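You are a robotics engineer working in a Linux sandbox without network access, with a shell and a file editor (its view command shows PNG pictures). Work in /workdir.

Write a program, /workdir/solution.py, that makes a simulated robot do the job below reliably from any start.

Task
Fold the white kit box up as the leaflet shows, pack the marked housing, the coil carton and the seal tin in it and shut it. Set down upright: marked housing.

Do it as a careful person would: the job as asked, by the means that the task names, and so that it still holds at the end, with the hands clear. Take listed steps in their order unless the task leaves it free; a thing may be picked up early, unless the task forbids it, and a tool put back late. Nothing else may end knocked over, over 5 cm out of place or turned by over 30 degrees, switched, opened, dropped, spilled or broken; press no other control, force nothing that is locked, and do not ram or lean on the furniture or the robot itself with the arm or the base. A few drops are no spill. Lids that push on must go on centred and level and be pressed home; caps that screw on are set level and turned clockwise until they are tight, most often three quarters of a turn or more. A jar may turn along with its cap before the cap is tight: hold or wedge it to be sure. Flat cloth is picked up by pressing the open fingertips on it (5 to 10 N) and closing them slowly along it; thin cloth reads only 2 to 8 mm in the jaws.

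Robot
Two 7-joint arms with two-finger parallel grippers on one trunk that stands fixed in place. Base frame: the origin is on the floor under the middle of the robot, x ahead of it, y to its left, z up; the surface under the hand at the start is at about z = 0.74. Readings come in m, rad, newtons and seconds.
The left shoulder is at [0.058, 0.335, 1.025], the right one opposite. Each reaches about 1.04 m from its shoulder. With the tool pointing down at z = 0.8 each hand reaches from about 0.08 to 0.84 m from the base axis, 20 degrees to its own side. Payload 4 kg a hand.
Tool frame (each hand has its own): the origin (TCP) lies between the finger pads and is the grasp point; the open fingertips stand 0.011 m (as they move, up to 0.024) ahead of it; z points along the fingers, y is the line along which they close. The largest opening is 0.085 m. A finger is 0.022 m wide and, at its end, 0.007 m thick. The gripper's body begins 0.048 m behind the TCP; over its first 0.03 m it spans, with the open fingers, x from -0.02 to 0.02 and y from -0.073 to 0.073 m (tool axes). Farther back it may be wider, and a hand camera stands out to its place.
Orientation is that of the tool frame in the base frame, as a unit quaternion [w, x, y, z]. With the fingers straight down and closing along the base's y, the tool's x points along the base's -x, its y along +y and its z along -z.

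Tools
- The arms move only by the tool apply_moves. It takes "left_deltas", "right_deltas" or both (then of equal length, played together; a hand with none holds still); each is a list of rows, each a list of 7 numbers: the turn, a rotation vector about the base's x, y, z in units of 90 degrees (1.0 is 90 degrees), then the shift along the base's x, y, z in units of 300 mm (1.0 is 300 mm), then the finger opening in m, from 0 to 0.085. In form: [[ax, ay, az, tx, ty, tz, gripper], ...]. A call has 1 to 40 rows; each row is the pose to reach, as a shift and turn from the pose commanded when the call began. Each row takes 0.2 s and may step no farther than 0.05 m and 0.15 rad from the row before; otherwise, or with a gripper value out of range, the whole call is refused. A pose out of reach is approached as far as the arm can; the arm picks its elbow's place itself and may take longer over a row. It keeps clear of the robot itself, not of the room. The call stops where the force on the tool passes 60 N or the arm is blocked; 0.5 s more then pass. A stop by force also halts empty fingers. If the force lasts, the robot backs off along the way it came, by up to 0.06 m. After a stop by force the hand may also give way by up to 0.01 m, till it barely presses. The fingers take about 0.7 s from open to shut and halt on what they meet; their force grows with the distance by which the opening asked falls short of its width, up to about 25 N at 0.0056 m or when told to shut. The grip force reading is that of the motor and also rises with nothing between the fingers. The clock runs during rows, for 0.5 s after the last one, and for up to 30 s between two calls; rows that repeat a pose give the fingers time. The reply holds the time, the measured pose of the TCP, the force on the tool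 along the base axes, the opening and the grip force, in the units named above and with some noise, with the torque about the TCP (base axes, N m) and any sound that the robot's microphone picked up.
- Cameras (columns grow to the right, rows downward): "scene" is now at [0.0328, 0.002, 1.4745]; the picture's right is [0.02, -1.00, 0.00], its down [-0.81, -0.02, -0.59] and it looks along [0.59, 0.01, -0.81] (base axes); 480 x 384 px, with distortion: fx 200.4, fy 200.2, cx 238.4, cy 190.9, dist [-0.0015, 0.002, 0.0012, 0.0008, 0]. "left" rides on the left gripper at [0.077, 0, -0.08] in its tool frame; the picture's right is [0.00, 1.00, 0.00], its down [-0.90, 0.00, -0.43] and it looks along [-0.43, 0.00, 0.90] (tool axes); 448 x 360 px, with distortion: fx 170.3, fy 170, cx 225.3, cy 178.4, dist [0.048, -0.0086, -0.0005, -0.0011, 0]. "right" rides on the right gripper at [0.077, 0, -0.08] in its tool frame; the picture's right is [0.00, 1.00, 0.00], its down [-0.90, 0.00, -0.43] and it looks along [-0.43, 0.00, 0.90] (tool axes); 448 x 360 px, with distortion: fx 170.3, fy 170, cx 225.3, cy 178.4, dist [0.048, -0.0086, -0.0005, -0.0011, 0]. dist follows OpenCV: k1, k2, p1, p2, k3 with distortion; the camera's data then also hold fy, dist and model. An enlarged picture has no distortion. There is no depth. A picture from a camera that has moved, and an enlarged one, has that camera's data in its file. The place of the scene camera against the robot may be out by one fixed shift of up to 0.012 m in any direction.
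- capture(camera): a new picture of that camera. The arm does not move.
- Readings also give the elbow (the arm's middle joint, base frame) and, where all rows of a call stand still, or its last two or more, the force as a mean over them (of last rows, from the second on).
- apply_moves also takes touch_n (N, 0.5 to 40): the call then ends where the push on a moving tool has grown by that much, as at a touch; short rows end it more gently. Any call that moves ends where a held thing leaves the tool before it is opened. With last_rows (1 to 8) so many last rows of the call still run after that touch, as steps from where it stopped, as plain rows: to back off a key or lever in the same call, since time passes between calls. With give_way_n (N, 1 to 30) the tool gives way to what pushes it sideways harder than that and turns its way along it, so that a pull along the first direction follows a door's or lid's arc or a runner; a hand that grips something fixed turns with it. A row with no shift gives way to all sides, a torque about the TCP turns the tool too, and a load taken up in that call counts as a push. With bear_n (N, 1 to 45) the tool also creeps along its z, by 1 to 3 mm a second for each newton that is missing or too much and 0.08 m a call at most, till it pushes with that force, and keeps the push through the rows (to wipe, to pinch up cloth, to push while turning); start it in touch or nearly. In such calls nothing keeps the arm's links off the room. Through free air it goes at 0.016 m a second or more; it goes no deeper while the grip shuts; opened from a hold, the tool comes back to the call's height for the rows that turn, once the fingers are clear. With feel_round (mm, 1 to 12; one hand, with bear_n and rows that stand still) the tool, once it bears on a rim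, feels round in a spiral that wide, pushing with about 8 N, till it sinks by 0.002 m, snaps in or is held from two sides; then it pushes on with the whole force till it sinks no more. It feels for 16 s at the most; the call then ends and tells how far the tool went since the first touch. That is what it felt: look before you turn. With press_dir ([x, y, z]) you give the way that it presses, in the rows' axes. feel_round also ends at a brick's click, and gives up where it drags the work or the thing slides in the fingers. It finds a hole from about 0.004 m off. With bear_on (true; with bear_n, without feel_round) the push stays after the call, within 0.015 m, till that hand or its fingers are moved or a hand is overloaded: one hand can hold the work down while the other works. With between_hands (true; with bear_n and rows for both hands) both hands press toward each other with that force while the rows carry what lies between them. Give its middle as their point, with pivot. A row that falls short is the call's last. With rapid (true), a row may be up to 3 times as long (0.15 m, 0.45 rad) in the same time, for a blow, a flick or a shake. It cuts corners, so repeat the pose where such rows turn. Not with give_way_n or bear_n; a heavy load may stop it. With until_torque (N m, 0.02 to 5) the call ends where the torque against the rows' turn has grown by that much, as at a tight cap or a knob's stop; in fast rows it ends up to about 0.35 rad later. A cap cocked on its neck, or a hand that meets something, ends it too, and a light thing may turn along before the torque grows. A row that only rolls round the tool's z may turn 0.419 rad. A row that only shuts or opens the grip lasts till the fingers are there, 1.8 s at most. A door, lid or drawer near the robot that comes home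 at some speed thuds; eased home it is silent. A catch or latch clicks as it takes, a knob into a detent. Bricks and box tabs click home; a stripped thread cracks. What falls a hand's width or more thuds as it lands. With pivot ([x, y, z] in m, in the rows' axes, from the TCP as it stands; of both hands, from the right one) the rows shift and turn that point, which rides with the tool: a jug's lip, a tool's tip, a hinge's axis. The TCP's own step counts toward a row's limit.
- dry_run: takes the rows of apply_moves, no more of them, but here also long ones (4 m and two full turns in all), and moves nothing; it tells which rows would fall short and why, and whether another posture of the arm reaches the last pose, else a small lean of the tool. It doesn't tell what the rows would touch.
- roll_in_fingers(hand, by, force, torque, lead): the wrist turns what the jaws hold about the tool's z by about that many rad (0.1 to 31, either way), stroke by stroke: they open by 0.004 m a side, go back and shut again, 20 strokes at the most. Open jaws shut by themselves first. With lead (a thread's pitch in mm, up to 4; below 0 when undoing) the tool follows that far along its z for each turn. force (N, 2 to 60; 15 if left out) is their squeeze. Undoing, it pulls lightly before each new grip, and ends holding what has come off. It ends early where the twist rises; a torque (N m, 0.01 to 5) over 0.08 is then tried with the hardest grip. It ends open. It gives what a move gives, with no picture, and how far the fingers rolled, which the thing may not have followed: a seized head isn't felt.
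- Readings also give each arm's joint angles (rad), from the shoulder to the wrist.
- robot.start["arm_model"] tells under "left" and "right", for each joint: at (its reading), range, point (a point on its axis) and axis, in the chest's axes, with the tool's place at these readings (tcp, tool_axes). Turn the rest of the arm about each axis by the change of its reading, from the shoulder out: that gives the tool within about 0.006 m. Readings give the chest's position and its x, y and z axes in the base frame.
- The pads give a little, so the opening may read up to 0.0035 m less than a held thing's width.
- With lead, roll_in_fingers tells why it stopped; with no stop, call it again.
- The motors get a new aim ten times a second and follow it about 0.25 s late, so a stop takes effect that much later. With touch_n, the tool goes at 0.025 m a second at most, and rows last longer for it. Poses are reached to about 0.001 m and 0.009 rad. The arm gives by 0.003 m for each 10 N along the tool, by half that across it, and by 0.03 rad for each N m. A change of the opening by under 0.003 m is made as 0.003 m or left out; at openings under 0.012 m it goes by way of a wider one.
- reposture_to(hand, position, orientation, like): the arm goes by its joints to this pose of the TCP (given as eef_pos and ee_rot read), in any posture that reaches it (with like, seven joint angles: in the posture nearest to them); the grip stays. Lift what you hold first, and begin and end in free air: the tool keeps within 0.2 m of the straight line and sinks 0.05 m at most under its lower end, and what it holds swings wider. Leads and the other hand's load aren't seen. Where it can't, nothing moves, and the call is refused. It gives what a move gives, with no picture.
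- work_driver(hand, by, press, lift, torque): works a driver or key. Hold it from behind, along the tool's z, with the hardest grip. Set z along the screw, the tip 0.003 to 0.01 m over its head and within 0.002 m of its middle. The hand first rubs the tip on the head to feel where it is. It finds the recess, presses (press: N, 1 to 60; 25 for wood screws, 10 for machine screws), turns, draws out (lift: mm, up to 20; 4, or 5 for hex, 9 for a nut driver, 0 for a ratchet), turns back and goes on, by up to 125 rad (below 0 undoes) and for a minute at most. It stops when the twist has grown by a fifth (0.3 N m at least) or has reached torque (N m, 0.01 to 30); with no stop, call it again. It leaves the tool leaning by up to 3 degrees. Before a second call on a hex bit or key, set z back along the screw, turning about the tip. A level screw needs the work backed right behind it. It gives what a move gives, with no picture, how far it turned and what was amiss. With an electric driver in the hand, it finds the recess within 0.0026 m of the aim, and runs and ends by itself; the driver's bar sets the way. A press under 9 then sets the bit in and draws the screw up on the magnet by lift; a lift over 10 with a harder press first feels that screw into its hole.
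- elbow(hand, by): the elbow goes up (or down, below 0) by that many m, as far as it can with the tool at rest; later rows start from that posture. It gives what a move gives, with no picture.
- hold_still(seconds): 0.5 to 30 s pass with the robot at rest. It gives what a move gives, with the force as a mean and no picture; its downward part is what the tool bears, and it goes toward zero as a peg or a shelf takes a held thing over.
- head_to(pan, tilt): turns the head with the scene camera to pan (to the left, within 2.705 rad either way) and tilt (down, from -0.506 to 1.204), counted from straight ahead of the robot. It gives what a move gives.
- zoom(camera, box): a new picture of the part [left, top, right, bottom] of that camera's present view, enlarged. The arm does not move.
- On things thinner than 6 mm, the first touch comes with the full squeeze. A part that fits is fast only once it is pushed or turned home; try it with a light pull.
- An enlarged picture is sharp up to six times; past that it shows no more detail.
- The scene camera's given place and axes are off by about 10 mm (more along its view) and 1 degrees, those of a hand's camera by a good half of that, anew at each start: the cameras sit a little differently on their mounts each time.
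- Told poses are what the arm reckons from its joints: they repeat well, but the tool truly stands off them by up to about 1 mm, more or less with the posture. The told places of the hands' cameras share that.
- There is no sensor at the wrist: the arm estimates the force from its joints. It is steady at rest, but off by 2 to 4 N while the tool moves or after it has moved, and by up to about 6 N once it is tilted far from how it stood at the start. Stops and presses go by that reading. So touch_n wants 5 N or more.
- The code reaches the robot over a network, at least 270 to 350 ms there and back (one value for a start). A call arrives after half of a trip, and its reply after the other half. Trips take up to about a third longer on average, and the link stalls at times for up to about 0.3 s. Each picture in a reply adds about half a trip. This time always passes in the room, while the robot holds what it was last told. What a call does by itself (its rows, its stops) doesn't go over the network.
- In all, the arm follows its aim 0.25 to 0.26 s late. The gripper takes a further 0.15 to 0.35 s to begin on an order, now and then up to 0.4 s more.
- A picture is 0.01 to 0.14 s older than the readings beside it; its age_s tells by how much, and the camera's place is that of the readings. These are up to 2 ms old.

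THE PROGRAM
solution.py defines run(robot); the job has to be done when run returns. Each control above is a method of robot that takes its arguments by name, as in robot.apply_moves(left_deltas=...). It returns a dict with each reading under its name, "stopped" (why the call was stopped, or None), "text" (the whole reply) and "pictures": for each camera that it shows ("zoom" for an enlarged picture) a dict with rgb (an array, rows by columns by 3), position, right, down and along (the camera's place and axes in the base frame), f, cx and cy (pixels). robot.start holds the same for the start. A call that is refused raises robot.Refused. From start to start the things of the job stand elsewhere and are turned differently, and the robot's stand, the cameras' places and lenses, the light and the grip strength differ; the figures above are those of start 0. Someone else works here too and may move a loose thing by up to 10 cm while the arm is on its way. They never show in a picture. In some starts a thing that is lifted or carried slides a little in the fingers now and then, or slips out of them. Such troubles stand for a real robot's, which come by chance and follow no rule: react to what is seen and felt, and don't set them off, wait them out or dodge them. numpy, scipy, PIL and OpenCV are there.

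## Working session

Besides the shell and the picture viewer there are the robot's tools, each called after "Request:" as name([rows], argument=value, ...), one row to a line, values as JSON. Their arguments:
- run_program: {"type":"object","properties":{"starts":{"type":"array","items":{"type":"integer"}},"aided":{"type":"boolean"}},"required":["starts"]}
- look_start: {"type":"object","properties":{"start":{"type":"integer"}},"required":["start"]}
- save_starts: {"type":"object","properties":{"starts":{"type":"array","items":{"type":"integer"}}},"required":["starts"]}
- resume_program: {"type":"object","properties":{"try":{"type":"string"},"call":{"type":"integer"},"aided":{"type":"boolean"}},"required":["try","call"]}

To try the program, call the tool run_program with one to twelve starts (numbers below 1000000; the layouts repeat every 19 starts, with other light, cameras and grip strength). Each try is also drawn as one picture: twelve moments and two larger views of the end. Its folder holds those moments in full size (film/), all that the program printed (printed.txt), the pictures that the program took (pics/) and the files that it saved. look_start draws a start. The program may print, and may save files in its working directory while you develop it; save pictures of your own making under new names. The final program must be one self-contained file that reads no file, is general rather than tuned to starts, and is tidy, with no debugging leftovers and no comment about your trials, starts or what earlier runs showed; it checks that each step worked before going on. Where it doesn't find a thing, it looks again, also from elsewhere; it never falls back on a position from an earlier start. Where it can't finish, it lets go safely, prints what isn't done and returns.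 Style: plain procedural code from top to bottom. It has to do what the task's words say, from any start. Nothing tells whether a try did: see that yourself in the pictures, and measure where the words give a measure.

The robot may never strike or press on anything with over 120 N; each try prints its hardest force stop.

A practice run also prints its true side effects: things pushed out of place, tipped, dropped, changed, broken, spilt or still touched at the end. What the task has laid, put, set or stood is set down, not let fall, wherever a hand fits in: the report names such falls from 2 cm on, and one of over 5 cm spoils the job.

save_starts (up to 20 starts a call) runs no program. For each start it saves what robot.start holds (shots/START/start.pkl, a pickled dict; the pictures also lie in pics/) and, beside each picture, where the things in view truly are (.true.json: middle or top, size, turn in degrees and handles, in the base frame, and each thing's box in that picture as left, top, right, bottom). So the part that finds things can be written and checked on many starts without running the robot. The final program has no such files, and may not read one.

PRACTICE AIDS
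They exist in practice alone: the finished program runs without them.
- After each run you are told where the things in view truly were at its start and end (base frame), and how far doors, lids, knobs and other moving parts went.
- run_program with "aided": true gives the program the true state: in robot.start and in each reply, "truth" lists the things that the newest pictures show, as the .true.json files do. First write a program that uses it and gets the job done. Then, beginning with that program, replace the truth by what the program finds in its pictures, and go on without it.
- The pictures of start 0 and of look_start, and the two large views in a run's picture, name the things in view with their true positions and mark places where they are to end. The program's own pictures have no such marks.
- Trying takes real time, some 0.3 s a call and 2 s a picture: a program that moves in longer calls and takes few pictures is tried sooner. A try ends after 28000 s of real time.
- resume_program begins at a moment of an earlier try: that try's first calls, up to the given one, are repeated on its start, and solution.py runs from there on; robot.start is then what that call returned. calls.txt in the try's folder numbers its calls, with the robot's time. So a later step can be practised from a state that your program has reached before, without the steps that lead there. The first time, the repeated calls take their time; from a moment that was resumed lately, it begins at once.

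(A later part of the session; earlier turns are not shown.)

```bash
cd /workdir; cat dev/p1_motion.py dev/p2_vision.py
```

```text
"""Folds the white kit box up as its leaflet shows, packs it and shuts it.

Lengths are in mm, angles in degrees and forces in N. The box frame has its origin on the table
under the middle of the box's floor, y toward the lid and z up.
"""
import re

import cv2
import numpy as np
from scipy.optimize import least_squares
from scipy.spatial.transform import Rotation as Rot

HANDS = ('left', 'right')
SIDE = {'left': 1, 'right': -1}
PARK = {'left': (400, 450, 1000), 'right': (400, -380, 1000)}
POSTURE = {'left': (-1.2, 0.38, -1.15, 1.79, 0.37, 1.21, 2.39), 'right': (-1.09, 0.36, -1.24, 1.84, 0.37, 1.2, 2.18)}
SHOULDER = {'left': (58, 335, 1025), 'right': (58, -335, 1025)}
WRIST = 310  # behind the TCP
CARD = 3.0
ITEMS = {'marked housing': (58, 27, 22), 'coil carton': (50, 36, 30), 'seal tin': (48, 48, 21)}
LABEL_RADIUS = 21.0  # of the tin's green label

# What is known so far: the robot, its last reply, the hands' aims, the box's place and its folds.
S = {}


class Snag(Exception):
    """A step did not go as it should."""


# ---------------------------------------------------------------- poses

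def vec(*values):
    return np.array(values, float)


def cs(angle):
    return np.cos(np.radians(angle)), np.sin(np.radians(angle))


def wrap(angle):
    return (angle + 180) % 360 - 180


def about_z(angle):
    return Rot.from_euler('z', angle, degrees=True)


def to_base(points, place=None):
    x, y, yaw = S['place'] if place is None else place
    return about_z(yaw).apply(points) + (x, y, S['table'])


def to_box(points):
    x, y, yaw = S['place']
    return about_z(-yaw).apply(np.asarray(points) - (x, y, S['table']))


def reach_of_tips(gap):
    """How far the fingertips stand ahead of the TCP."""
    return np.sqrt(57.5 ** 2 - (gap / 2 - 5.5) ** 2) - 34.3


def down(yaw=0, lean=0, toward=0):
    """The tool pointing down, turned by yaw, its body leaning toward a direction in the plane."""
    c, s = cs(toward)
    return Rot.from_rotvec(lean * vec(-s, c, 0), degrees=True) * about_z(yaw) * Rot.from_euler('y', 180, degrees=True)


def base_pose(point, turn, gap=0, offset=(0, 0, 0)):
    """The pose that brings a point of the tool (offset from between the fingertips) to a point of the base frame.

    The hand leans forward where its wrist would come nearer to a shoulder than the elbow allows.
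    """
    while True:
        tcp = np.asarray(point) - turn.apply(vec(*offset) + (0, 0, reach_of_tips(gap)))
        if min(np.linalg.norm(tcp - turn.apply([0, 0, WRIST]) - SHOULDER[hand]) for hand in HANDS) > 256:
            return tcp, turn, gap
        turn = Rot.from_euler('y', 0.5, degrees=True) * turn


def pose(point, turn, gap=0, offset=(0, 0, 0)):
    """The same with point and turn given in the box frame."""
    return base_pose(to_base(vec(*point)), about_z(S['place'][2]) * turn, gap, offset)


def shifted(hand, by):
    """The hand's present aim, shifted along the box's axes."""
    point, turn, gap = S[hand]
    return point + about_z(S['place'][2]).apply(vec(*by)), turn, gap


def measured(hand):
    reply = S['reply']
    w, x, y, z = reply[hand + '_ee_rot']
    gap = float(np.clip(1000 * reply[hand + '_gripper_width'], 0, 85))
    return 1000 * vec(*reply[hand + '_eef_pos']), Rot.from_quat([x, y, z, w]), gap


def tips(hand):
    """Where the middle between the fingertips is, in the base frame."""
    point, turn, gap = measured(hand)
    return point + turn.apply([0, 0, reach_of_tips(gap)])


def bearing(hand):
    """The upward force on the hand."""
    return S['reply'][hand + '_wrist_force'][2]


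# ---------------------------------------------------------------- moving

def cut_into_rows(paths, step):
    """Equally long lists of poses for the hands, no two neighbours farther apart than a row may go."""
    rows = {hand: [S[hand]] for hand in paths}
    for i in range(max(map(len, paths.values()))):
        legs = {hand: (rows[hand][-1], path[min(i, len(path) - 1)]) for hand, path in paths.items()}
        count = max(max(np.linalg.norm(b[0] - a[0]) / step, (b[1] * a[1].inv()).magnitude() / 0.13) for a, b in legs.values())
        count = max(1, int(np.ceil(count - 1e-6)))
        for hand, (a, b) in legs.items():
            turn = (b[1] * a[1].inv()).as_rotvec()
            for share in np.arange(1, count + 1) / count:
                rows[hand].append((a[0] + share * (b[0] - a[0]), Rot.from_rotvec(share * turn) * a[1], b[2]))
    return {hand: rows[hand][1:] for hand in rows}


def as_deltas(hand, rows):
    start, start_turn, _ = S[hand]
    return [np.r_[(turn * start_turn.inv()).as_rotvec() / (np.pi / 2), (point - start) / 300, gap / 1000].tolist()
            for point, turn, gap in rows]


def move(step=35, touch=None, roughly=False, **paths):
    """Takes one hand or both through a pose or a list of poses. With touch, tells whether it ended at a touch."""
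    rows = cut_into_rows({hand: path if isinstance(path, list) else [path] for hand, path in paths.items()}, step)
    options = {'touch_n': touch} if touch else {}
    while any(rows.values()):
        count = sum(np.cumprod([all((rows[hand][i][1] * S[hand][1].inv()).magnitude() < 2.8 for hand in rows)
                                for i in range(min(40, max(map(len, rows.values()))))]))
        deltas = {hand + '_deltas': as_deltas(hand, rows[hand][:count]) for hand in rows}
        reply = S['reply'] = S['robot'].apply_moves(**deltas, **options)
        S['heard'] += str(reply.get('heard', ''))
        stop, short = reply['stopped'], re.search(r'(left|right) hand out of reach.*?row (\d+)', reply['text'])
        if stop:
            aims = {hand: S[hand] for hand in HANDS}
            for hand in HANDS:
                S[hand] = (*measured(hand)[:2], aims[hand][2])
            if touch and 'as was asked' in stop:
                return True
            if 'held thing left' not in stop:
                raise Snag(stop)
            # Card that slides off a finger ends a call too, and both hands' aims are then set anew.
            done = int(re.search(r'row (\d+)', stop).group(1)) - 1
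            rows = cut_into_rows({hand: rows[hand][done:] if hand in rows else [aims[hand]] for hand in HANDS}, step)
            continue
        done = int(short.group(2)) if short else count
        for hand in rows:
            S[hand], rows[hand] = rows[hand][done - 1], rows[hand][done:]
        if short:
            hand = short.group(1)
            missing = np.linalg.norm(S[hand][0] - measured(hand)[0])
            S[hand] = (*measured(hand)[:2], S[hand][2])
            if missing > (25 if rows[hand] else 4):
                if roughly:
                    return False
                raise Snag('the %s hand does not reach' % hand)
            rows = cut_into_rows(rows, step)
    return False


def wait(seconds):
    S['reply'] = S['robot'].hold_still(seconds=seconds)


def raised(hand, height):
    """The hand's present aim, moved straight up until its fingertips are at least that high over the table."""
    point, turn, gap = S[hand]
    now = (point + turn.apply([0, 0, reach_of_tips(gap)]))[2] - S['table']
    return point + (0, 0, max(0, height - now)), turn, gap


def way_back(hand, goal, height):
    """The way straight up and on to a goal pose, turning the way round that takes the wrist off its stop."""
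    lifted = raised(hand, height)
    wound = np.degrees(2.0 - S['reply'][hand + '_joint angles'][6])
    if wound < 120:
        return [lifted, goal]
    return [lifted, ((lifted[0] + goal[0]) / 2, about_z(-SIDE[hand] * wound / 2) * lifted[1], goal[2]), goal]


def park(hands=HANDS):
    """Takes hands up and out of the head's view of the table."""
    move(**{hand: way_back(hand, (vec(*PARK[hand]), down(40 * SIDE[hand]), 85), 110) for hand in hands})


def get_ready():
    """Parks the arms in a posture that leaves the wrists room to turn, and turns the head to the table."""
    move(roughly=True, **{hand: (vec(*PARK[hand]), down(40 * SIDE[hand]), 85) for hand in HANDS})
    for hand in HANDS:
        if np.abs(vec(*S['reply'][hand + '_joint angles']) - POSTURE[hand]).max() > 1.2:
            S[hand] = vec(*PARK[hand]), down(40 * SIDE[hand]), 85
            x, y, z, w = S[hand][1].as_quat()
            S['reply'] = S['robot'].reposture_to(hand=hand, position=(S[hand][0] / 1000).tolist(),
                                                 orientation=[w, x, y, z], like=list(POSTURE[hand]))
    S['robot'].head_to(pan=0.12, tilt=1.03)
    S['head'] = camera_of(S['robot'].capture(camera='scene')['pictures']['scene'], 'scene')


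# ---------------------------------------------------------------- the box's shape

def box_panels():
    """Each panel's parent, a point on its crease, the way it points away from that, and its outline on the flat blank."""
    def mirrored(*half):
        return list(half) + [(-x, y) for x, y in reversed(half)]

    panels = {
        'floor': (None, (0, 0), (0, 1), mirrored((81.5, -61.5), (81.5, 61.5))),
        'front wall': ('floor', (0, -61.5), (0, -1), mirrored((81.5, -61.5), (81.5, -104.5))),
        'wall top': ('front wall', (0, -104.5), (0, -1), mirrored((78.3, -104.5), (78.3, -111.3))),
        'inner wall': ('wall top', (0, -111.3), (0, -1), mirrored(
            (77.5, -111.3), (74.5, -151), (61, -151), (60, -153.5), (28, -153.5), (27, -151))),
        'back wall': ('floor', (0, 61.5), (0, 1), mirrored((80.7, 61.5), (80.7, 104.6))),
        'lid': ('back wall', (0, 104.6), (0, 1), mirrored((77.3, 104.6), (77.3, 217.8))),
        'flap': ('lid', (0, 217.8), (0, 1), mirrored((71.5, 217.8), (60.5, 251.8))),
    }
    for sx in (-1, 1):
        def sided(*points):
            return [(sx * x, y) for x, y in points]

        panels['side', sx] = ('floor', (sx * 81.5, 0), (sx, 0), sided((81.5, -58.3), (123.3, -58.3), (123.3, 58.3), (81.5, 58.3)))
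        panels['wing', sx] = ('lid', (sx * 77.3, 0), (sx, 0), sided(
            (77.3, 110), (88, 116), (98, 125), (106, 136), (111.3, 148), (111.3, 197), (77.3, 210)))
        for sy, end in ((-1, 112.3), (1, 107.7)):
            panels['ear', sx, sy] = (('side', sx), (0, sy * 58.3), (0, sy), sided(
                (83.7, sy * 58.3), (122, sy * 58.3), (122, sy * (end - 19.3)), (112, sy * end), (83.7, sy * end)))
    return panels


def cut_edges(name):
    """For each edge of a panel: is it bare cut card (dark), and not a crease (white)?"""
    outline = np.array(PANELS[name][3])
    middles = (outline + np.roll(outline, -1, 0)) / 2
    creases = [(at, way) for other, (parent, at, way, _) in PANELS.items() if parent and name in (other, parent)]
    return np.all([np.abs((middles - at) @ way) > 0.1 for at, way in creases], 0)


PANELS = box_panels()
BLANK_MIDDLE = (0, 50)
CUT = {name: cut_edges(name) for name in PANELS}


def folded(folds):
    """The under and upper face of each panel in the box frame, for the given fold angles."""
    frames, faces = {None: (np.eye(3), np.zeros(3))}, {}
    for name, (parent, at, way, outline) in PANELS.items():
        turn, shift = frames[parent]
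        if folds.get(name):
            fold = cv2.Rodrigues(np.radians(folds[name]) * vec(way[1], -way[0], 0))[0]
            crease = vec(*at, CARD / 2)
            turn, shift = turn @ fold, shift + turn @ (crease - fold @ crease)
        frames[name] = turn, shift
        under = np.array(outline) @ turn[:, :2].T + shift
        faces[name] = under, under + CARD * turn[:, 2]
    return faces


# ---------------------------------------------------------------- pictures

def camera_of(picture, name):
    return {'name': name, 'rgb': picture['rgb'], 'at': 1000 * vec(*picture['position']), 'f': picture['f'],
            'axes': np.array([picture['right'], picture['down'], picture['along']], float),
            'centre': vec(picture['cx'], picture['cy'])}


def project(view, points, error=None):
    """Pixels of base-frame points, allowing for the camera's error: a shift, a turn and a change of focal length in per cent."""
    error = S['error'][view['name']] if error is None else error
    seen = (np.asarray(points) - view['at']) @ view['axes'].T - error[:3]
    seen = seen @ cv2.Rodrigues(np.radians(error[3:6]))[0]
    return view['f'] * (1 + error[6] / 100) * seen[..., :2] / np.maximum(seen[..., 2:], 20) + view['centre']


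def ramp(values, low, high):
    return np.clip((values - low) / (high - low), 0, 1)


def colours(image):
    """The colours of the white card and of the table in a picture that shows both."""
    pixels = image[::3, ::3].reshape(-1, 3)
    warmth = pixels[:, 0] / (pixels[:, 2] + 10)
    wood = np.median(pixels[warmth >= np.percentile(warmth, 80)], 0)
    bright = pixels[pixels.min(1) >= min(1.9 * wood[2], np.percentile(pixels.min(1), 98))]
    return np.median(bright[bright[:, 1] >= np.median(bright[:, 1])], 0), wood


def whiteness(image, wood, enough):
    """1 on white card, which is paler than the table by enough; 0 on the table, on cut edges and on coloured things."""
    grey = wood.min() / wood.max()
    pale = (image.min(2) / image.max(2) - grey) / (1 - grey)
    return (ramp(pale, 0.3, enough) * ramp(image.min(2), 0.8 * wood.min(), 1.2 * wood.min())).astype(np.float32)


def clear_of_robot(view):
    """1 where neither arm stands in the picture."""
    def corners(x, y, z):
        return np.array([(i, j, k) for i in x for j in y for k in z], float)

    clear = np.ones(view['rgb'].shape[:2], np.uint8)
    for hand in HANDS:
        point, turn, gap = measured(hand)
        parts = [np.r_[corners((-16, 16), (side * (gap / 2 - 4), side * (gap / 2 + 16)), [reach_of_tips(gap) + 4]),
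                       corners((-22, 22), (0, side * (gap / 4 + 56)), [-45, -80])] for side in (-1, 1)]
        if hand != view['name']:
            parts += [corners((-44, 44), (-46, 46), (-55, -160)), corners((0, 102), (-22, 22), (-62, -112)),
                      corners((0, 92), (-54, 54), (-140, -200)), corners((-50, 50), (-50, 50), (-140, -360))]
        parts = [point + turn.apply(part) for part in parts]
        if hand != view['name']:
            cube = corners(*[(-52, 52)] * 3)
            parts.append(np.r_[cube + point + turn.apply([0, 0, -310]), cube + 1000 * vec(*S['reply'][hand + '_elbow'])])
        for part in parts:
            if ((part - view['at']) @ view['axes'][2]).min() > 0:
                cv2.fillConvexPoly(clear, cv2.convexHull(project(view, part).astype(np.int32)), 0)
    return clear.astype(np.float32)


def worked_up(view, shows_card):
    """A view with the maps that the searches need; its image is balanced so that the white card reads 1."""
    image = cv2.GaussianBlur(view['rgb'].astype(np.float32), (0, 0), 0.6) + 1
    if shows_card:
        S['colours'][view['name']] = colours(image)
    card, wood = S['colours'][view['name']]
    # The head also sees walls in shade; the hands see the table's sheen.
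    white = whiteness(image / card, wood / card, 0.6 if view['name'] == 'scene' else 0.85)
    return {**view, 'image': image / card, 'wood': wood / card, 'white': white, 'clear': clear_of_robot(view)}
< truncated lines 335-344 >
...-1])
    pixels = project(S['head'], points)
    half = size * np.clip((np.ptp(pixels, axis=0) / size).max(), 1 / 6, 1) / 2
    middle = np.clip((pixels.min(0) + pixels.max(0)) / 2, half, size - half)
    return take('scene', np.r_[middle - half, middle + half])


# ---------------------------------------------------------------- finding the box

def drawn(view, place, folds, error=None):
    """The whiteness that the box would have in a view."""
    height, width = view['white'].shape
    canvas = np.zeros((2 * height, 2 * width), np.uint8)
    c, s = cs(place[2])
    turn, shift = np.array([[c, s, 0], [-s, c, 0], [0, 0, 1]]), vec(place[0], place[1], S['table'])
    eye = (view['at'] - shift) @ turn.T
    faces = folded(folds)
    for name in sorted(faces, key=lambda n: (faces[n][0][:, 2].max() > 8, -np.linalg.norm(faces[n][0].mean(0) - eye))):
        under, upper = faces[name]
        far, near = (under, upper) if (eye - under[0]) @ (upper[0] - under[0]) > 0 else (upper, under)
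        far, near = np.round(32 * project(view, np.array([far, near]) @ turn + shift, error) + 8).astype(np.int32)
        for i, cut in enumerate(CUT[name]):
            j = (i + 1) % len(near)
            cv2.fillConvexPoly(canvas, np.array([near[i], near[j], far[j], far[i]]), 0 if cut else 255, shift=4)
        cv2.fillPoly(canvas, [near], 255, shift=4)
    return cv2.resize(canvas, (width, height), interpolation=cv2.INTER_AREA).astype(np.float32) / 255


def mismatch(view, place, folds, blur, error=None):
    """The picture less the drawn box, blurred by so many pixels and thinned out to match."""
    difference = cv2.GaussianBlur(view['clear'] * (view['white'] - drawn(view, place, folds, error)), (0, 0), blur)
    return difference[::int(blur), ::int(blur)].ravel()


def adjust(misfit, values, scales, spreads, blurs):
    """Damped least squares, coarse to fine. misfit(values, blur) is made small; spreads tie the values to their start."""
    start, values = vec(*values), vec(*values)
    for blur in blurs:
        steps = np.diag(scales) * np.sqrt(blur)
        slopes = np.array([(misfit(values + step, blur) - misfit(values - step, blur)) / (2 * step.sum()) for step in steps])
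        used = np.abs(slopes).max(0) > 0
        slopes = slopes[:, used].astype(float)
        for _ in range(4):
            rest = misfit(values, blur)[used]
            weighted = slopes / (1 + (rest / 0.3) ** 2)
            tie = 0.3 / np.square(spreads)
            values -= np.linalg.solve(weighted @ slopes.T + np.diag(tie), weighted @ rest + tie * (values - start))
    return values


def agreement(view, place, folds, blur=4):
    """How well the drawn box's edges show in the picture (1 at best), and the share of them that is in clear view."""
    def edges(image):
        return cv2.GaussianBlur(image, (0, 0), blur) - cv2.GaussianBlur(image, (0, 0), 2.5 * blur)

    expected = edges(drawn(view, place, folds))
    clear = cv2.erode(view['clear'], np.ones((int(5 * blur),) * 2))
    in_view = (clear * expected ** 2).sum() + 1e-6
    return (clear * expected * edges(view['white'])).sum() / in_view, in_view / ((expected ** 2).sum() + 1e-6)


GRID = np.stack(np.mgrid[60:940:4, -440:700:4], -1).astype(float)


def from_above(view, image, height=0):
    """An image of a view, laid out on GRID at a height over the table."""
    pixels = project(view, np.dstack([GRID, np.full(GRID.shape[:2], S['table'] + height)])).astype(np.float32)
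    return cv2.remap(image, pixels[..., 0], pixels[..., 1], cv2.INTER_LINEAR)


def search_table(view, yaws):
    """The place anywhere on the table where the box fits the picture best."""
    seen = from_above(view, view['clear'] * (2 * view['white'] - 1))
    row, column, half = 95, 140, 75
    best = []
    for yaw in yaws:
        shape = from_above(view, drawn(view, (*GRID[row, column], yaw), S['folds']))
        shape = shape[row - half:row + half + 1, column - half:column + half + 1]
        pattern = 3 * shape - 2 * cv2.dilate(shape, np.ones((13, 13)))
        score = cv2.filter2D(seen, -1, pattern, borderType=cv2.BORDER_CONSTANT)
        best.append((score.max(), *GRID[np.unravel_index(score.argmax(), score.shape)], yaw))
    return vec(*max(best)[1:])


def fit_box(view, place, folds, free=()):
    """The box's place and the angles of the free folds, fitted to a view."""
    def angles(values):
        return {**folds, **dict(zip(free, values[3:]))}

    values = adjust(lambda v, blur: mismatch(view, v[:3], angles(v), blur), [*place] + [folds[name] for name in free],
                    [0.7, 0.7, 0.4] + [1.5] * len(free), [30, 30, 15] + [6] * len(free), (8, 3, 1.5))
    return values[:3], angles(values)


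def table_view():
    return head_view([(x, y, S['table']) for x in (170, 840) for y in (-330, 560)])


def box_view(folds):
    points = np.concatenate([upper for _, upper in folded(folds).values()])
    return head_view(to_base(np.r_[points + (25, 25, 0), points - (25, 25, 0)]))


def find_box(yaws):
    """Looks for the box all over the table and where it last lay, and keeps its place."""
    for _ in range(3):
        view = table_view()
        places = [fit_box(view, place, S['folds'])[0] for place in (search_table(view, yaws), S['place'])]
        place = max(places, key=lambda place: agreement(view, place, S['folds']))
        quality, share = agreement(view, place, S['folds'])
        if quality > 0.55 and share > 0.25:
            S['place'] = place
            return view
        park()
    raise Snag('the box is not to be seen')


def look(*guesses):
    """Fits the box anew in the head's picture. Of the guesses at some folds (the likeliest first) the best is refined."""
    known = S['folds']
    likeliest = {**known, **guesses[0]} if guesses else known
    sides = [name for name in known if name[0] == 'side' and known[name] > 60 and known.get('wall top', 0) < 80]
    view = box_view(likeliest)
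    place, folds = fit_box(view, S['place'], likeliest, sides)
    if guesses:
        best = min(guesses, key=lambda guess: np.square(mismatch(view, place, {**folds, **guess}, 2)).sum())
        place, folds = fit_box(view, place, {**folds, **best}, list(dict.fromkeys([*best, *sides])))
    quality, share = agreement(view, place, folds)
    if quality < 0.45 or share < 0.1:
        raise Snag('the box does not look as it should')
    S['place'], S['folds'] = place, folds


def angle_of(name, likely):
    """Measures a fold."""
    look(*({name: angle} for angle in (likely, *range(0, 130, 10))))
    return S['folds'][name]


def calibrate(stations):
    """Measures how the cameras sit on their mounts, from pictures of the flat blank taken at stations round it."""
    views = []
    middle = to_base(vec(*BLANK_MIDDLE, 0))
    for hand in stations:
        for x, y, z, yaw in stations[hand]:
            move(**{hand: base_pose(middle + (x, y, z), down(yaw), 85)}, roughly=True)
            views.append(take(hand, (56, 0, 392, 270)))
        park([hand])
    views.append(box_view({}))
    names = [*stations, 'scene']

    def errors(values):
        return dict(zip(names, values[3:].reshape(-1, 7)))

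    def misfit(values, blur):
        return np.concatenate([(0.25 if view['name'] == 'right' else 1) * mismatch(view, values[:3], {}, blur, errors(values)[view['name']])
                               for view in views])

    values = adjust(misfit, np.r_[S['place'], np.zeros(7 * len(names))],
                    [0.7, 0.7, 0.4] + [0.7, 0.7, 1.5, 0.1, 0.1, 0.2, 0.4] * len(names),
                    [100, 100, 10] + [6, 6, 8, 0.6, 0.6, 0.6, 1] * len(stations) + [12, 12, 25, 1.2, 1.2, 1.2, 2], (20, 8, 3, 1.5))
    errors_before = dict(S['error'])
    S['error'].update(errors(values))
    if any(agreement(view, values[:3], {}, 1.5)[0] < (0.25 if view['name'] == 'right' else 0.5) for view in views):
        S['error'] = errors_before
        raise Snag('the pictures of the blank do not agree')
    S['place'] = values[:3]


# ---------------------------------------------------------------- finding the things to pack

WAYS = np.array(cs(np.arange(0, 360, 10)))


def item_colour(view, name, any_way=False):
    """1 where a view shows the item's colour. A tin that may lie any way is also known by its metal, which is bluer than card."""
    red, green, blue = np.moveaxis(view['image'], 2, 0)
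    if name == 'marked housing':
        found = (blue > 1.25 * green) & (red > 1.12 * green) & (blue > 0.1)
    elif name == 'coil carton':
        found = (red > 1.5 * blue * view['wood'][0] / view['wood'][2]) & (red > 1.55 * green) & (green > 1.4 * blue)
    else:
        found = (green > 1.2 * red) & (green > 1.1 * blue)
        if any_way:
            red, green, blue = np.moveaxis(cv2.GaussianBlur(view['image'], (0, 0), 1.2), 2, 0)
            found |= (blue > 1.05 * red) & (blue < 1.3 * red) & (green > red) & (red > 0.25)
    return found.astype(np.float32)


def cap_colour(view):
    """1 where a view shows the yellow cap on the housing's top."""
    red, green, blue = np.moveaxis(view['image'], 2, 0)
    return ((green > 2 * blue) & (green > 0.65 * red) & (red > 0.4)).astype(np.float32)


def table_top(view):
    """1 on the cells of GRID that lie well inside the table's edges."""
    image = from_above(view, view['image'])
    wood = cv2.morphologyEx((image[..., 0] > 1.2 * image[..., 2]).astype(np.uint8), cv2.MORPH_OPEN, np.ones((9, 9)))
    if wood.any():
        cv2.fillConvexPoly(wood, cv2.convexHull(cv2.findNonZero(wood)), 1)
    return cv2.erode(wood, np.ones((9, 9)))


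def spot(view, name):
    """Roughly where an item stands, or None."""
    for any_way in (False, name in S['upset']):
        seen = from_above(view, view['clear'] * item_colour(view, name, any_way), 0.7 * ITEMS[name][2])
        seen = (seen * table_top(view) if any_way else seen) > 0.5
        seen = cv2.morphologyEx(seen.astype(np.uint8), cv2.MORPH_CLOSE, np.ones((3, 3)))
        count, labels, stats, _ = cv2.connectedComponentsWithStats(cv2.morphologyEx(seen, cv2.MORPH_OPEN, np.ones((3, 3))))
        blobs = [(stats[i, 4], *GRID[labels == i].mean(0)) for i in range(1, count) if stats[i, 4] > 25 and stats[i, 2:4].max() < 26]
        blobs = [blob for blob in blobs if blob[2] < 480]
        if blobs:
            return vec(*max(blobs)[1:])
    return None


def largest_patch(mask, least):
    """The pixels of a mask's largest patch; None if it is too small."""
    mask = cv2.morphologyEx(mask.astype(np.uint8), cv2.MORPH_OPEN, np.ones((3, 3)))
    count, labels, stats, _ = cv2.connectedComponentsWithStats(cv2.dilate(mask, np.ones((7, 7))))
    if count < 2 or stats[1:, 4].max() < least:
        return None
    return np.argwhere(mask * (labels == 1 + stats[1:, 4].argmax()))[:, ::-1]


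def shape_of(name):
    """Points about an item's middle whose hull is its shape."""
    length, width, height = ITEMS[name]
    rim = length / 2 * WAYS.T if name == 'seal tin' else [(x * length / 2, y * width / 2) for x in (-1, 1) for y in (-1, 1)]
    return np.array([(x, y, z * height / 2) for x, y in rim for z in (-1, 1)])


def overhang(view, points, pixels):
    """How far the outline of some points stands out over a patch of pixels, in each of the WAYS."""
    depth = (points.mean(0) - view['at']) @ view['axes'][2]
    return ((project(view, points) @ WAYS).max(0) - (pixels @ WAYS).max(0) - 0.5) * depth / view['f']


def fit_standing(view, name, floor, any_way):
    """The middle and turn of an upright item, from the outline of its colour in a close view; None unless it is seen whole."""
    length, _, height = ITEMS[name]
    disc = np.c_[(length / 2 if any_way else LABEL_RADIUS) * WAYS.T, np.full(36, height / 2)]
    shape = disc if name == 'seal tin' else shape_of(name)
    level = S['table'] + floor + height / 2
    pixels = largest_patch(item_colour(view, name, any_way), 300)
    if pixels is None:
        return None
    ray = np.r_[(pixels.mean(0) - view['centre']) / view['f'], 1] @ view['axes']
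    x, y, _ = view['at'] + ray * (level - view['at'][2]) / ray[2]
    fits = [least_squares(lambda v: overhang(view, about_z(v[2]).apply(shape) + (*v[:2], level), pixels), (x, y, yaw), loss='soft_l1')
            for yaw in (0, 45, 90, 135)]
    best = min(fits, key=lambda fit: fit.cost)
    D['fit'] = best.fun
    return (vec(*best.x[:2], level), about_z(best.x[2])) if np.abs(best.fun).mean() < 1.8 else None


def patches_near(views, masks, at, radius, least):
    """The views that show a patch of their mask near a point, each with that patch's hull."""
    found = []
    for view, mask in zip(views, masks):
        reach = radius * view['f'] / np.linalg.norm(at - view['at'])
        near = cv2.circle(np.zeros_like(mask), project(view, at).astype(int).tolist(), int(reach), 1, -1)
        pixels = largest_patch(mask * near, least)
        if pixels is not None:
            found.append((view, cv2.convexHull(pixels.astype(np.int32))[:, 0]))
    return found


def fit_tumbled(views, name, at):
    """The middle and turn of an item that may lie any way, from its outline in several views; None if they do not agree."""
    shape, near = shape_of(name), vec(*at, S['table'] + 22)
    seen = patches_near(views, [item_colour(view, name, True) for view in views], near, 60, 300)
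    if len(seen) < 3:
        return None

    def misfit(values):
        points = Rot.from_rotvec(values[3:], degrees=True).apply(shape) + values[:3]
        rest = np.concatenate([overhang(view, points, pixels) for view, pixels in seen])
        aloft = points[:, 2].min() - S['table'] - CARD / 2
        # Where the shape stands out, the item may be hidden; and it may lie on top of something.
        return np.r_[np.where(rest > 0, 1.5 * np.arctan(rest / 1.5), rest), 9 * np.arctan(aloft / 3)]

    starts = [about_z(yaw) * Rot.from_euler('xy', lying, degrees=True) for yaw in (0, 45, 90, 135)
              for lying in ((0, 0), (90, 0), (0, 90), (0, 45), (0, -45))]
    best = min((least_squares(misfit, np.r_[near, start.as_rotvec(degrees=True)], loss='soft_l1', max_nfev=30) for start in starts),
               key=lambda fit: fit.cost)
    D['fit'] = best.fun
    if np.abs(best.fun[:-1]).mean() > 1.8:
        return None
    middle, (along, across, up) = best.x[:3], Rot.from_rotvec(best.x[3:], degrees=True).as_matrix().T
    if name == 'marked housing':
        caps = patches_near(views, [cap_colour(view) for view in views], middle, 36, 250)
        cap = least_squares(lambda p: np.r_[np.ravel([project(view, p) - (pixels.min(0) + pixels.max(0)) / 2 for view, pixels in caps]),
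                                            0.2 * (p - middle + (0, 0, 2))], middle).x
        up = max((up, -up, across, -across), key=lambda way: way @ (cap - middle))
    elif up[2] < 0:
        up = -up
    if name == 'seal tin':
        along = np.cross(np.cross((0, 0, 1), up), up)
    return middle, Rot.align_vectors([up, along / np.linalg.norm(along)], [(0, 0, 1), (1, 0, 0)])[0]
```

```bash
cd /workdir; cat dev/p3_layout.py dev/p9_run.py
```

```text
# ---------------------------------------------------------------- laying the blank out

def working_room():
    """Box-frame points that cover the blank and the room round it that the fingers need."""
    zones = ((152, -125, 260), (90, -160, -125), (30, -225, -160))
    return np.array([(x, y, 0) for half, low, high in zones for x in np.linspace(-half, half, half // 10)
                     for y in np.linspace(low, high, (high - low) // 20 + 2)])


def distances(taken):
    """For each cell of GRID, how far it is to the nearest one that is taken."""
    return 4 * cv2.distanceTransform((~taken).astype(np.uint8), cv2.DIST_L2, 5)


def survey(view):
    """The table's near edge, and maps of the distance to the leaflet and to the items."""
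    blank = cv2.dilate(from_above(view, drawn(view, S['place'], S['folds'])), np.ones((5, 5))) > 0.2
    white = (from_above(view, view['clear'] * view['white']) > 0.7) & ~blank & (GRID[..., 0] > S['place'][0])
    leaflet = cv2.morphologyEx(white.astype(np.uint8), cv2.MORPH_OPEN, np.ones((5, 5))) > 0
    items = np.zeros_like(leaflet)
    for name, size in ITEMS.items():
        at = spot(view, name)
        if at is not None:
            items |= np.linalg.norm(GRID - at, axis=2) < size[0] / 2 + 3
    image = from_above(view, view['image'])
    top = cv2.morphologyEx(((image[..., 0] > 1.2 * image[..., 2]) | blank).astype(np.uint8), cv2.MORPH_OPEN, np.ones((9, 9)))
    ahead = np.abs(GRID[0, :, 1] - 170) < 200
    return np.median(GRID[top[:, ahead].argmax(0), 0, 0]) + 8, distances(leaflet), distances(items)


def room_at(room, points):
    cells = np.clip(np.round((points[..., :2] - GRID[0, 0]) / 4).astype(int), 0, np.array(room.shape) - 1)
    return room[cells[..., 0], cells[..., 1]]


def plan_slide(view):
    """Places of the blank along a way to where both hands can work on it, squared up with its lid to the left."""
    edge, to_leaflet, to_items = survey(view)
    zone, outline = working_room(), np.concatenate([under for under, _ in folded({}).values()])

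    def awkwardness(goal):
        room = min(room_at(to_items, zone + goal).min(), room_at(to_leaflet, zone + goal).min() - 12)
        stretch = np.linalg.norm((goal - SHOULDER['right'])[:2]) - 695
        return (max(0, 16 - room) ** 2 + 3 * max(0, edge + 145 - goal[0]) + 2 * max(0, stretch)
                + 0.2 * abs(goal[0] - 460) + 0.25 * abs(goal[1] - 140))

    goal = min((vec(x, y, 0) for x in range(320, 561, 5) for y in range(110, 251, 5)), key=awkwardness)
    yaw, middle = wrap(S['place'][2]), vec(*BLANK_MIDDLE, 0)

    def way(via):
        knots = np.array([(*to_base(middle)[:2], yaw), (*via, yaw), (*via, 0), goal + middle])
        legs = np.concatenate([np.linspace(a, b, 13)[1:] for a, b in zip(knots, knots[1:])])
        c, s = cs(legs[:, 2])
        return legs - np.c_[c * middle[0] - s * middle[1], s * middle[0] + c * middle[1], 0 * c]

    def risk(places):
        turns = Rot.from_euler('z', places[:, 2], degrees=True).as_matrix()
        points = outline @ turns.transpose(0, 2, 1) + places[:, None]
        room = np.minimum(room_at(np.minimum(to_leaflet, to_items), points), points[..., 0] - 125).min(1)
        lengths = np.linalg.norm(np.diff(np.r_[[(*S['place'][:2], yaw)], places], axis=0) * (1, 1, 3), axis=1)
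        return (lengths * (1 + (np.maximum(0, 25 - room) / 5) ** 2)).sum()

    return min((way((x, y)) for x in np.arange(edge + 130, 620, 15) for y in range(60, 381, 15)), key=risk)


def slide_blank(places):
    """Takes the blank along a way by the left hand's open fingertips, pressed on a side panel.

    There they stand close to the corners that the panel rests on, so that the blank also turns with them.
    """
    start = vec(*S['place'][:2], wrap(S['place'][2]))
    places = places[np.abs(places[:, 2] - start[2]) <= 48]
    midway = (start[2] + places[-1, 2]) / 2
    side, hand_yaw = -np.sign(cs(midway)[0]), 180 * (midway < -2)
    if min(np.linalg.norm(to_base(vec(108 * side, 0, 0), place)[:2] - SHOULDER['left'][:2]) for place in [start, *places]) < 250:
        side = -side

    def on_side(place, height):
        return base_pose(to_base(vec(108 * side, 0, height), place), down(place[2] + hand_yaw), 85)

    move(left=[on_side(start, 120), on_side(start, 20)])
    if not move(left=on_side(start, -20), touch=8):
        raise Snag('the table was not felt')
    S['table'] = tips('left')[2] - CARD - 1
    move(left=[on_side(place, -2) for place in [start, *places, places[-1]]] + [on_side(places[-1], 15)], step=18)


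def lay_out():
    """Squares the flat blank up in front of the robot and calibrates the cameras on it."""
    park()
    S['place'] = search_table(table_view(), range(-180, 180, 10))
    calibrate({'left': [(-70, 0, 170, 20), (20, 0, 170, 140)]})
    for stroke in range(16):
        places = plan_slide(find_box(range(-180, 180, 10)))
        log('plan', S['place'], places[[11, 35]].ravel(), S['table'])
        if stroke and np.linalg.norm(places[-1, :2] - S['place'][:2]) < 12 and abs(wrap(S['place'][2])) < 4:
            break
        slide_blank(places)
        park()
    else:
        raise Snag('the blank does not go where it is pushed')
    S['place'][2] = wrap(S['place'][2])
    calibrate({'left': [(-70, 100, 170, 10), (-50, -60, 90, 10), (50, 20, 170, 165)],
               'right': [(-60, -110, 140, -10), (-50, -70, 60, -10), (0, -80, 120, -90), (40, -110, 120, -170)]})


# ---------------------------------------------------------------- the job

def begin(robot):
    S.clear()
    S.update(robot=robot, reply=robot.start, heard='', held=None, upset=set(), felt=[], table=740.0, folds={}, colours={},
             error={name: np.zeros(7) for name in ('scene', *HANDS)})
    for hand in HANDS:
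        S[hand] = measured(hand)


def let_go():
    """Puts a held item back where it stood, and takes both hands off the box and away."""
    if S['held'] and measured('right')[2] > S['held']['width'] - 6:
        try:
            move(right=raised('right', CARRY))
            set_down(*S['held']['from'])
        except Snag:
            move(right=shifted('right', (0, 0, -CARRY - 10)), touch=6, roughly=True)
    S['held'] = None
    for hand in HANDS:
        point, turn, gap = measured(hand)
        if gap > S[hand][2] + 3:
            move(**{hand: [(point, turn, min(85, gap + 12))] * 4}, roughly=True)
        if tips(hand)[2] < S['table'] + 150:
            move(step=15, **{hand: (point - turn.apply([0, 0, 25]), turn, S[hand][2])}, roughly=True)
    park()


def take_stock():
    """After a snag: finds the box again and makes room round it."""
    find_box(S['place'][2] + np.arange(-40, 41, 10))
    look()
    if fold('front wall') < 80:
        clear_room()


STEPS = [('get ready', get_ready), ('lay the blank out', lay_out), ('make room', clear_room),
         ('raise the sides', raise_sides), ('turn the back ears in', turn_back_ears_in),
         ('turn the front ears in', turn_front_ears_in), ('raise the front wall', raise_front),
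         ('roll the front wall over', roll_over), ('raise the wings', raise_wings), ('raise the flap', raise_flap),
         *[('pack the ' + name, pack, name) for name in ITEMS], ('shut the lid', shut_lid)]


def run(robot):
    begin(robot)
    for number, (what, step, *arguments) in enumerate(STEPS):
        if skip(what): continue
        for attempt in range(8):
            try:
                if attempt:
                    let_go()
                if attempt and number > 1:
                    take_stock()
                step(*arguments)
                break
            except (Snag, robot.Refused) as snag:
                print('Could not %s: %s.' % (what, snag)); log('SNAG', what, str(snag)[:150])
        else:
            print('Not done: ' + ', '.join(what for what, *_ in STEPS[number:]) + '.')
            try:
                let_go()
            except (Snag, robot.Refused) as snag:
                print('The hands are not clear: %s.' % snag)
            return
    print('The box is folded, packed and shut.')
```

```bash
cd /workdir; sed -n 20,60p dev/p2_vision.py; echo ------; cat dev/p4_fold.py
```

```text
        def sided(*points):
            return [(sx * x, y) for x, y in points]

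        panels['side', sx] = ('floor', (sx * 81.5, 0), (sx, 0), sided((81.5, -58.3), (123.3, -58.3), (123.3, 58.3), (81.5, 58.3)))
        panels['wing', sx] = ('lid', (sx * 77.3, 0), (sx, 0), sided(
            (77.3, 110), (88, 116), (98, 125), (106, 136), (111.3, 148), (111.3, 197), (77.3, 210)))
        for sy, end in ((-1, 112.3), (1, 107.7)):
            panels['ear', sx, sy] = (('side', sx), (0, sy * 58.3), (0, sy), sided(
                (83.7, sy * 58.3), (122, sy * 58.3), (122, sy * (end - 19.3)), (112, sy * end), (83.7, sy * end)))
    return panels


def cut_edges(name):
    """For each edge of a panel: is it bare cut card (dark), and not a crease (white)?"""
    outline = np.array(PANELS[name][3])
    middles = (outline + np.roll(outline, -1, 0)) / 2
    creases = [(at, way) for other, (parent, at, way, _) in PANELS.items() if parent and name in (other, parent)]
    return np.all([np.abs((middles - at) @ way) > 0.1 for at, way in creases], 0)


PANELS = box_panels()
BLANK_MIDDLE = (0, 50)
CUT = {name: cut_edges(name) for name in PANELS}


def folded(folds):
    """The under and upper face of each panel in the box frame, for the given fold angles."""
    frames, faces = {None: (np.eye(3), np.zeros(3))}, {}
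    for name, (parent, at, way, outline) in PANELS.items():
        turn, shift = frames[parent]
        if folds.get(name):
            fold = cv2.Rodrigues(np.radians(folds[name]) * vec(way[1], -way[0], 0))[0]
            crease = vec(*at, CARD / 2)
            turn, shift = turn @ fold, shift + turn @ (crease - fold @ crease)
        frames[name] = turn, shift
        under = np.array(outline) @ turn[:, :2].T + shift
        faces[name] = under, under + CARD * turn[:, 2]
    return faces


# ---------------------------------------------------------------- pictures
------


# ---------------------------------------------------------------- folding

def fold(name):
    return S['folds'].get(name, 0)


def front(wall, top, inner):
    return {'front wall': wall, 'wall top': top, 'inner wall': inner}


def aside(hand):
    """The way up and out of the head's view of the box."""
    where = (0, 300, 110) if hand == 'left' else (0, -230, 100)
    return way_back(hand, pose(where, down(10 * SIDE[hand]), S[hand][2]), 75)


def press(hand, x, y, turn, force=29, height=CARD):
    """Brings the shut fingers down on the box and leaves them pushing."""
    def at(z):
        return pose((x, y, height + z), turn)

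    move(**{hand: [raised(hand, 75), at(80 - height / 2), at(30), at(6)]})
    free = bearing(hand)
    move(**{hand: [at(1), at(-3), at(-7), at(-7)]})
    push = bearing(hand) - free
    if push < 4:
        raise Snag('the %s hand does not feel the box' % hand)
    stiffness = np.clip(push / max(to_box(tips(hand))[2] - height + 7, 1), 1.1, 3.5)
    move(step=5, **{hand: [at(-7 - np.clip((force - push) / stiffness, -5, 17))] * 2})
    look()
    state('press f0 %.0f k %.1f' % (free, stiffness))


def break_crease(name, finger, width, outward, lean, low):
    """Lifts a flat panel off the table: a left fingertip presses against its free edge and carries it up by friction."""
    def arc(angle):
        return finger(width * cs(angle)[0] - 12, low + width * cs(angle)[1], lean)

    def pushed_back():
        return np.dot(S['reply']['left_wrist_force'][:2], cs(outward + S['place'][2]))

    held = S['right']
    for _ in range(5):
        if fold(name) > 10:
            return
        move(left=[raised('left', 75), finger(width + 7, 80, lean), finger(width + 7, 12, lean)])
        free = pushed_back()
        move(step=6, left=[finger(width + 6, low, lean)] * 2)
        move(step=4, left=[arc(0)] * 2, right=shifted('right', 6.6 * vec(*cs(outward), 0))); state('push')
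        move(step=6, left=[arc(angle) for angle in np.linspace(5, 43, 8)]); state('arc')
        S['folds'][name] = 15 if pushed_back() - free > 5 else 2
        move(step=10, left=[finger(width + 7, width * cs(43)[1] - 3, lean), finger(width + 7, 4, lean)], right=held)
        look()


def raise_panel(name, finger, width, most, dwell, enough, leans):
    """Folds a panel over by its outer face, holds it there so that the crease takes a set, and lets it come back.

    leans are the hand's at the start of the fold and at its end.
    """
    def arc(angle):
        c, s = cs(angle)
        return finger((width - 9.5) * c + 1.5 * s, 1.5 + (width - 9.5) * s - 1.5 * c, np.interp(angle, (45, 95), leans))

    beside = finger(width + 7, 4, leans[0])
    if np.linalg.norm(beside[0] - S['left'][0]) > 50:
        move(left=[raised('left', 75), finger(width + 7, 80, leans[0])])
    move(step=20, left=beside)
    move(step=12, left=[finger(width, 3, leans[0])] + [arc(angle) for angle in np.linspace(15, most, 12)]); state('over')
    wait(dwell)
    move(step=20, left=[arc(angle) for angle in np.linspace(most, 0.47 * most, 5)[1:]])
    move(left=aside('left'))
    if angle_of(name, 0.58 * most) < enough:
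        raise Snag('a panel of the box does not stay up')


def edge_of_fingers(crease, sx, y):
    """Poses for the shut fingers' narrow side, so far out from a crease along y and so high.

    A lean is outward; below 0 it is away from the other hand instead.
    """
    def finger(out, z, lean):
        turn = down(0, lean, 90 - 90 * sx) if lean > 0 else down(0, -lean, 90)
        return pose((sx * (crease + out), y, z), turn, 0, (11 * sx, 0, 0))
    return finger


def outer_finger(x, crease, sy, gap):
    """Poses for the pad of the open hand's outer finger, so far out from a crease along x and so high."""
    def finger(out, z, lean):
        return pose((x, crease + sy * out, z), down(0, lean, 90 * sy), gap, (0, sy * gap / 2, 0))
    return finger


def raise_sides():
    press('right', 0, -42, down(0, 35, -90))
    for sx, y in ((-1, -10), (1, 25)):
        if fold(('side', sx)) < 72:
            break_crease(('side', sx), edge_of_fingers(81.5, sx, y), 41.8, 90 - 90 * sx, 0, -2)
            raise_panel(('side', sx), edge_of_fingers(81.5, sx, 25), 41.8, 143, 8, 72, (8, 0))


def turn_ear(hand, sx, sy):
    """The shut fingers sweep an ear round its upright crease."""
    def at(angle, z=10):
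        c, s = cs(angle)
        point = vec(sx * 84, sy * 58.3) + 36 * vec(-sx * s, sy * c) + (1.5 + 11 * abs(c) + 8 * abs(s)) * vec(sx * c, sy * s)
        return pose((*point, z), down(0, 12, 90 * sy))

    if fold(('ear', sx, sy)) > 72:
        return
    move(**{hand: [raised(hand, 75), at(-25, 80), at(-25)]})
    move(step=15, **{hand: [at(angle) for angle in np.linspace(0, 155, 11)]}); state('ear over')
    wait(3)
    move(step=25, **{hand: [at(angle) for angle in np.linspace(155, 75, 4)[1:]] + [at(75, 75)]})
    move(**{hand: aside(hand)})
    if angle_of(('ear', sx, sy), 88) < 72:
        raise Snag('an ear does not stay in')


def turn_back_ears_in():
    if bearing('right') < 15:
        press('right', 0, -42, down(0, 35, -90))
    for sx in (1, -1):
        turn_ear('left', sx, 1)
    move(right=aside('right'))


def turn_front_ears_in():
    press('left', 0, 42, down(0, 35, 90))
    for sx in (1, -1):
        turn_ear('right', sx, -1)


def raise_front():
    """Curls the front's last panel up by its free edge, then lifts the front wall by it."""
    finger, width = outer_finger(0, -61.5, -1, 60), 89.5

    def arc(angle):
        return finger(width * cs(angle)[0] - 10, width * cs(angle)[1], 12)

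    if bearing('left') < 15:
        press('left', 0, 42, down(0, 35, 90))
    if fold('inner wall') < 20:
        held = S['left']
        move(right=[raised('right', 75), finger(width + 9, 70, 12), finger(width + 9, 12, 12)])
        move(step=6, right=[finger(width + 7, 0, 12)] * 2)
        move(step=4, right=[arc(0)] * 2, left=shifted('left', (0, -5.5, 0))); state('front push')
        move(step=6, right=[arc(angle) for angle in range(3, 19, 3)]
             + [finger(*at) for at in ((68, 33, 14), (60, 37, 16), (50, 40, 18), (44, 40, 20))]); state('front curl')
        move(step=20, right=[finger(70, 35, 25), finger(110, 25, 35)], left=held)
        look(front(1, 8, 38), front(0, 4, 20), front(0, 0, 0))
        if fold('wall top') + fold('inner wall') < 24:
            raise Snag('the front does not come off the table')
    move(right=[raised('right', 40), finger(110, 25, 35)])
    move(step=20, right=finger(80, 7, 40))
    move(step=8, right=[finger(56, 7, 40)] + [finger(52 * cs(angle)[0] + 1, 52 * cs(angle)[1], 40 - angle / 9)
                                              for angle in (12, 20, 28, 36, 44, 52, 60, 70, 80, 90)]); state('front up')
    wait(2)
    move(step=20, right=[finger(20, 50, 30), finger(50, 48, 30), finger(110, 52, 35), finger(150, 35, 38)])
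    look(front(30, 4, 28), front(15, 4, 28), front(1, 8, 38))
    if fold('front wall') < 15:
        raise Snag('the front wall does not stay up')


def roll_over():
    """The right hand's fingers roll the front over the ears and pinch it shut; the left hand presses its tabs home."""
    def inner(x, out, z, gap):
        return pose((x, -61.5 - out, z), down(0, 38, -90), gap, (0, gap / 2, 0))

    def outer(out, z, lean, gap):
        return pose((-45, -61.5 - out, z), down(0, lean, -90), gap, (0, -gap / 2, 0))

    def pinch(z, gap=0):
        return pose((-45, -58.1, z), down(), gap)

    def on_top(z):
        return pose((52, to_box(tips('right'))[1] + 1, z), down(0, 40, 90))

    if bearing('left') < 15:
        press('left', 0, 42, down(0, 35, 90))
    move(right=[raised('right', 50), inner(0, 100, 75, 60), inner(0, 96, 48, 60)])
    move(step=8, right=[inner(0, out, z, 60) for out, z in ((60, 50), (40, 56), (20, 60), (5, 61), (-10, 61))]); state('roll')
    look(front(87, 11, 45), front(35, 4, 28))
    if fold('front wall') < 70:
        raise Snag('the front wall does not come up')
    move(right=[inner(0, -10, 61, gap) for gap in (55, 50, 45, 42)])
    move(step=10, right=inner(-45, -10, 61, 42)); state('narrow')
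    move(step=5, right=outer(4.5, 36, 38, 42)); state('upright')
    for out, z, lean, gap in ((4, 33, 25, 40), (3.5, 29, 12, 36), (3, 24, 0, 31), (2.5, 17, 0, 23), (2, 12, 0, 16), (1.5, 9, 0, 9)):
        move(step=5, right=[outer(out, z, lean, S['right'][2])] + [outer(out, z, lean, gap)] * 2); state('down %d' % z)
    S['heard'] = ''
    move(right=[pinch(9)] * 4); state('pinch')
    move(right=[pinch(z) for z in (4, 4, 4, -2, -2, -2, -8, -8, -8)]); state('drag')
    move(left=[raised('left', 40), pose((50, 20, 75), down(0, 40, 90)), on_top(68)])
    move(left=on_top(53))
    for z in range(44, 15, -6):
        move(step=4, left=[on_top(z)] * 2); state('top %d' % z)
        if bearing('left') > (28 if S['heard'].count('click') > 1 else 42):
            break
    move(right=[pinch(8)] * 2 + [pinch(8, 30)] * 4)
    move(step=15, right=pinch(75, 30)); state('open')
    move(right=aside('right'))
    move(left=aside('left'))
    S['folds'].update({name: 89 for name in PANELS if name[0] == 'side' or name[0] == 'ear' and name[2] < 0})
    look(front(90, 85, 95), front(70, 45, 95), front(52, 30, 70), front(45, 10, 45), front(30, 4, 28))
    if fold('front wall') < 80:
        S['folds'].update({name: 78 for name in PANELS if name[0] == 'side'})
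        raise Snag('the tabs do not click home')
    S['folds'].update(front(90, 85, 95))


def raise_wings():
    press('right', 0, 126, down(0, 35, -90))
    for sx, y in ((-1, 158), (1, 182)):
        if fold(('wing', sx)) < 89:
            break_crease(('wing', sx), edge_of_fingers(77.3, sx, y), 34, 90 - 90 * sx, 0, -1 - sx)
            raise_panel(('wing', sx), edge_of_fingers(77.3, sx, 182), 34, 161, 6, 89, (8, -10))


def raise_flap():
    press('right', -25, 158, down(0, 35, -90))
    finger = outer_finger(20, 217.8, 1, 24)
    break_crease('flap', finger, 34, 90, 12, 0)
    raise_panel('flap', finger, 34, 108, 3, 45, (22, 22))
    move(right=aside('right'))
    park()
```

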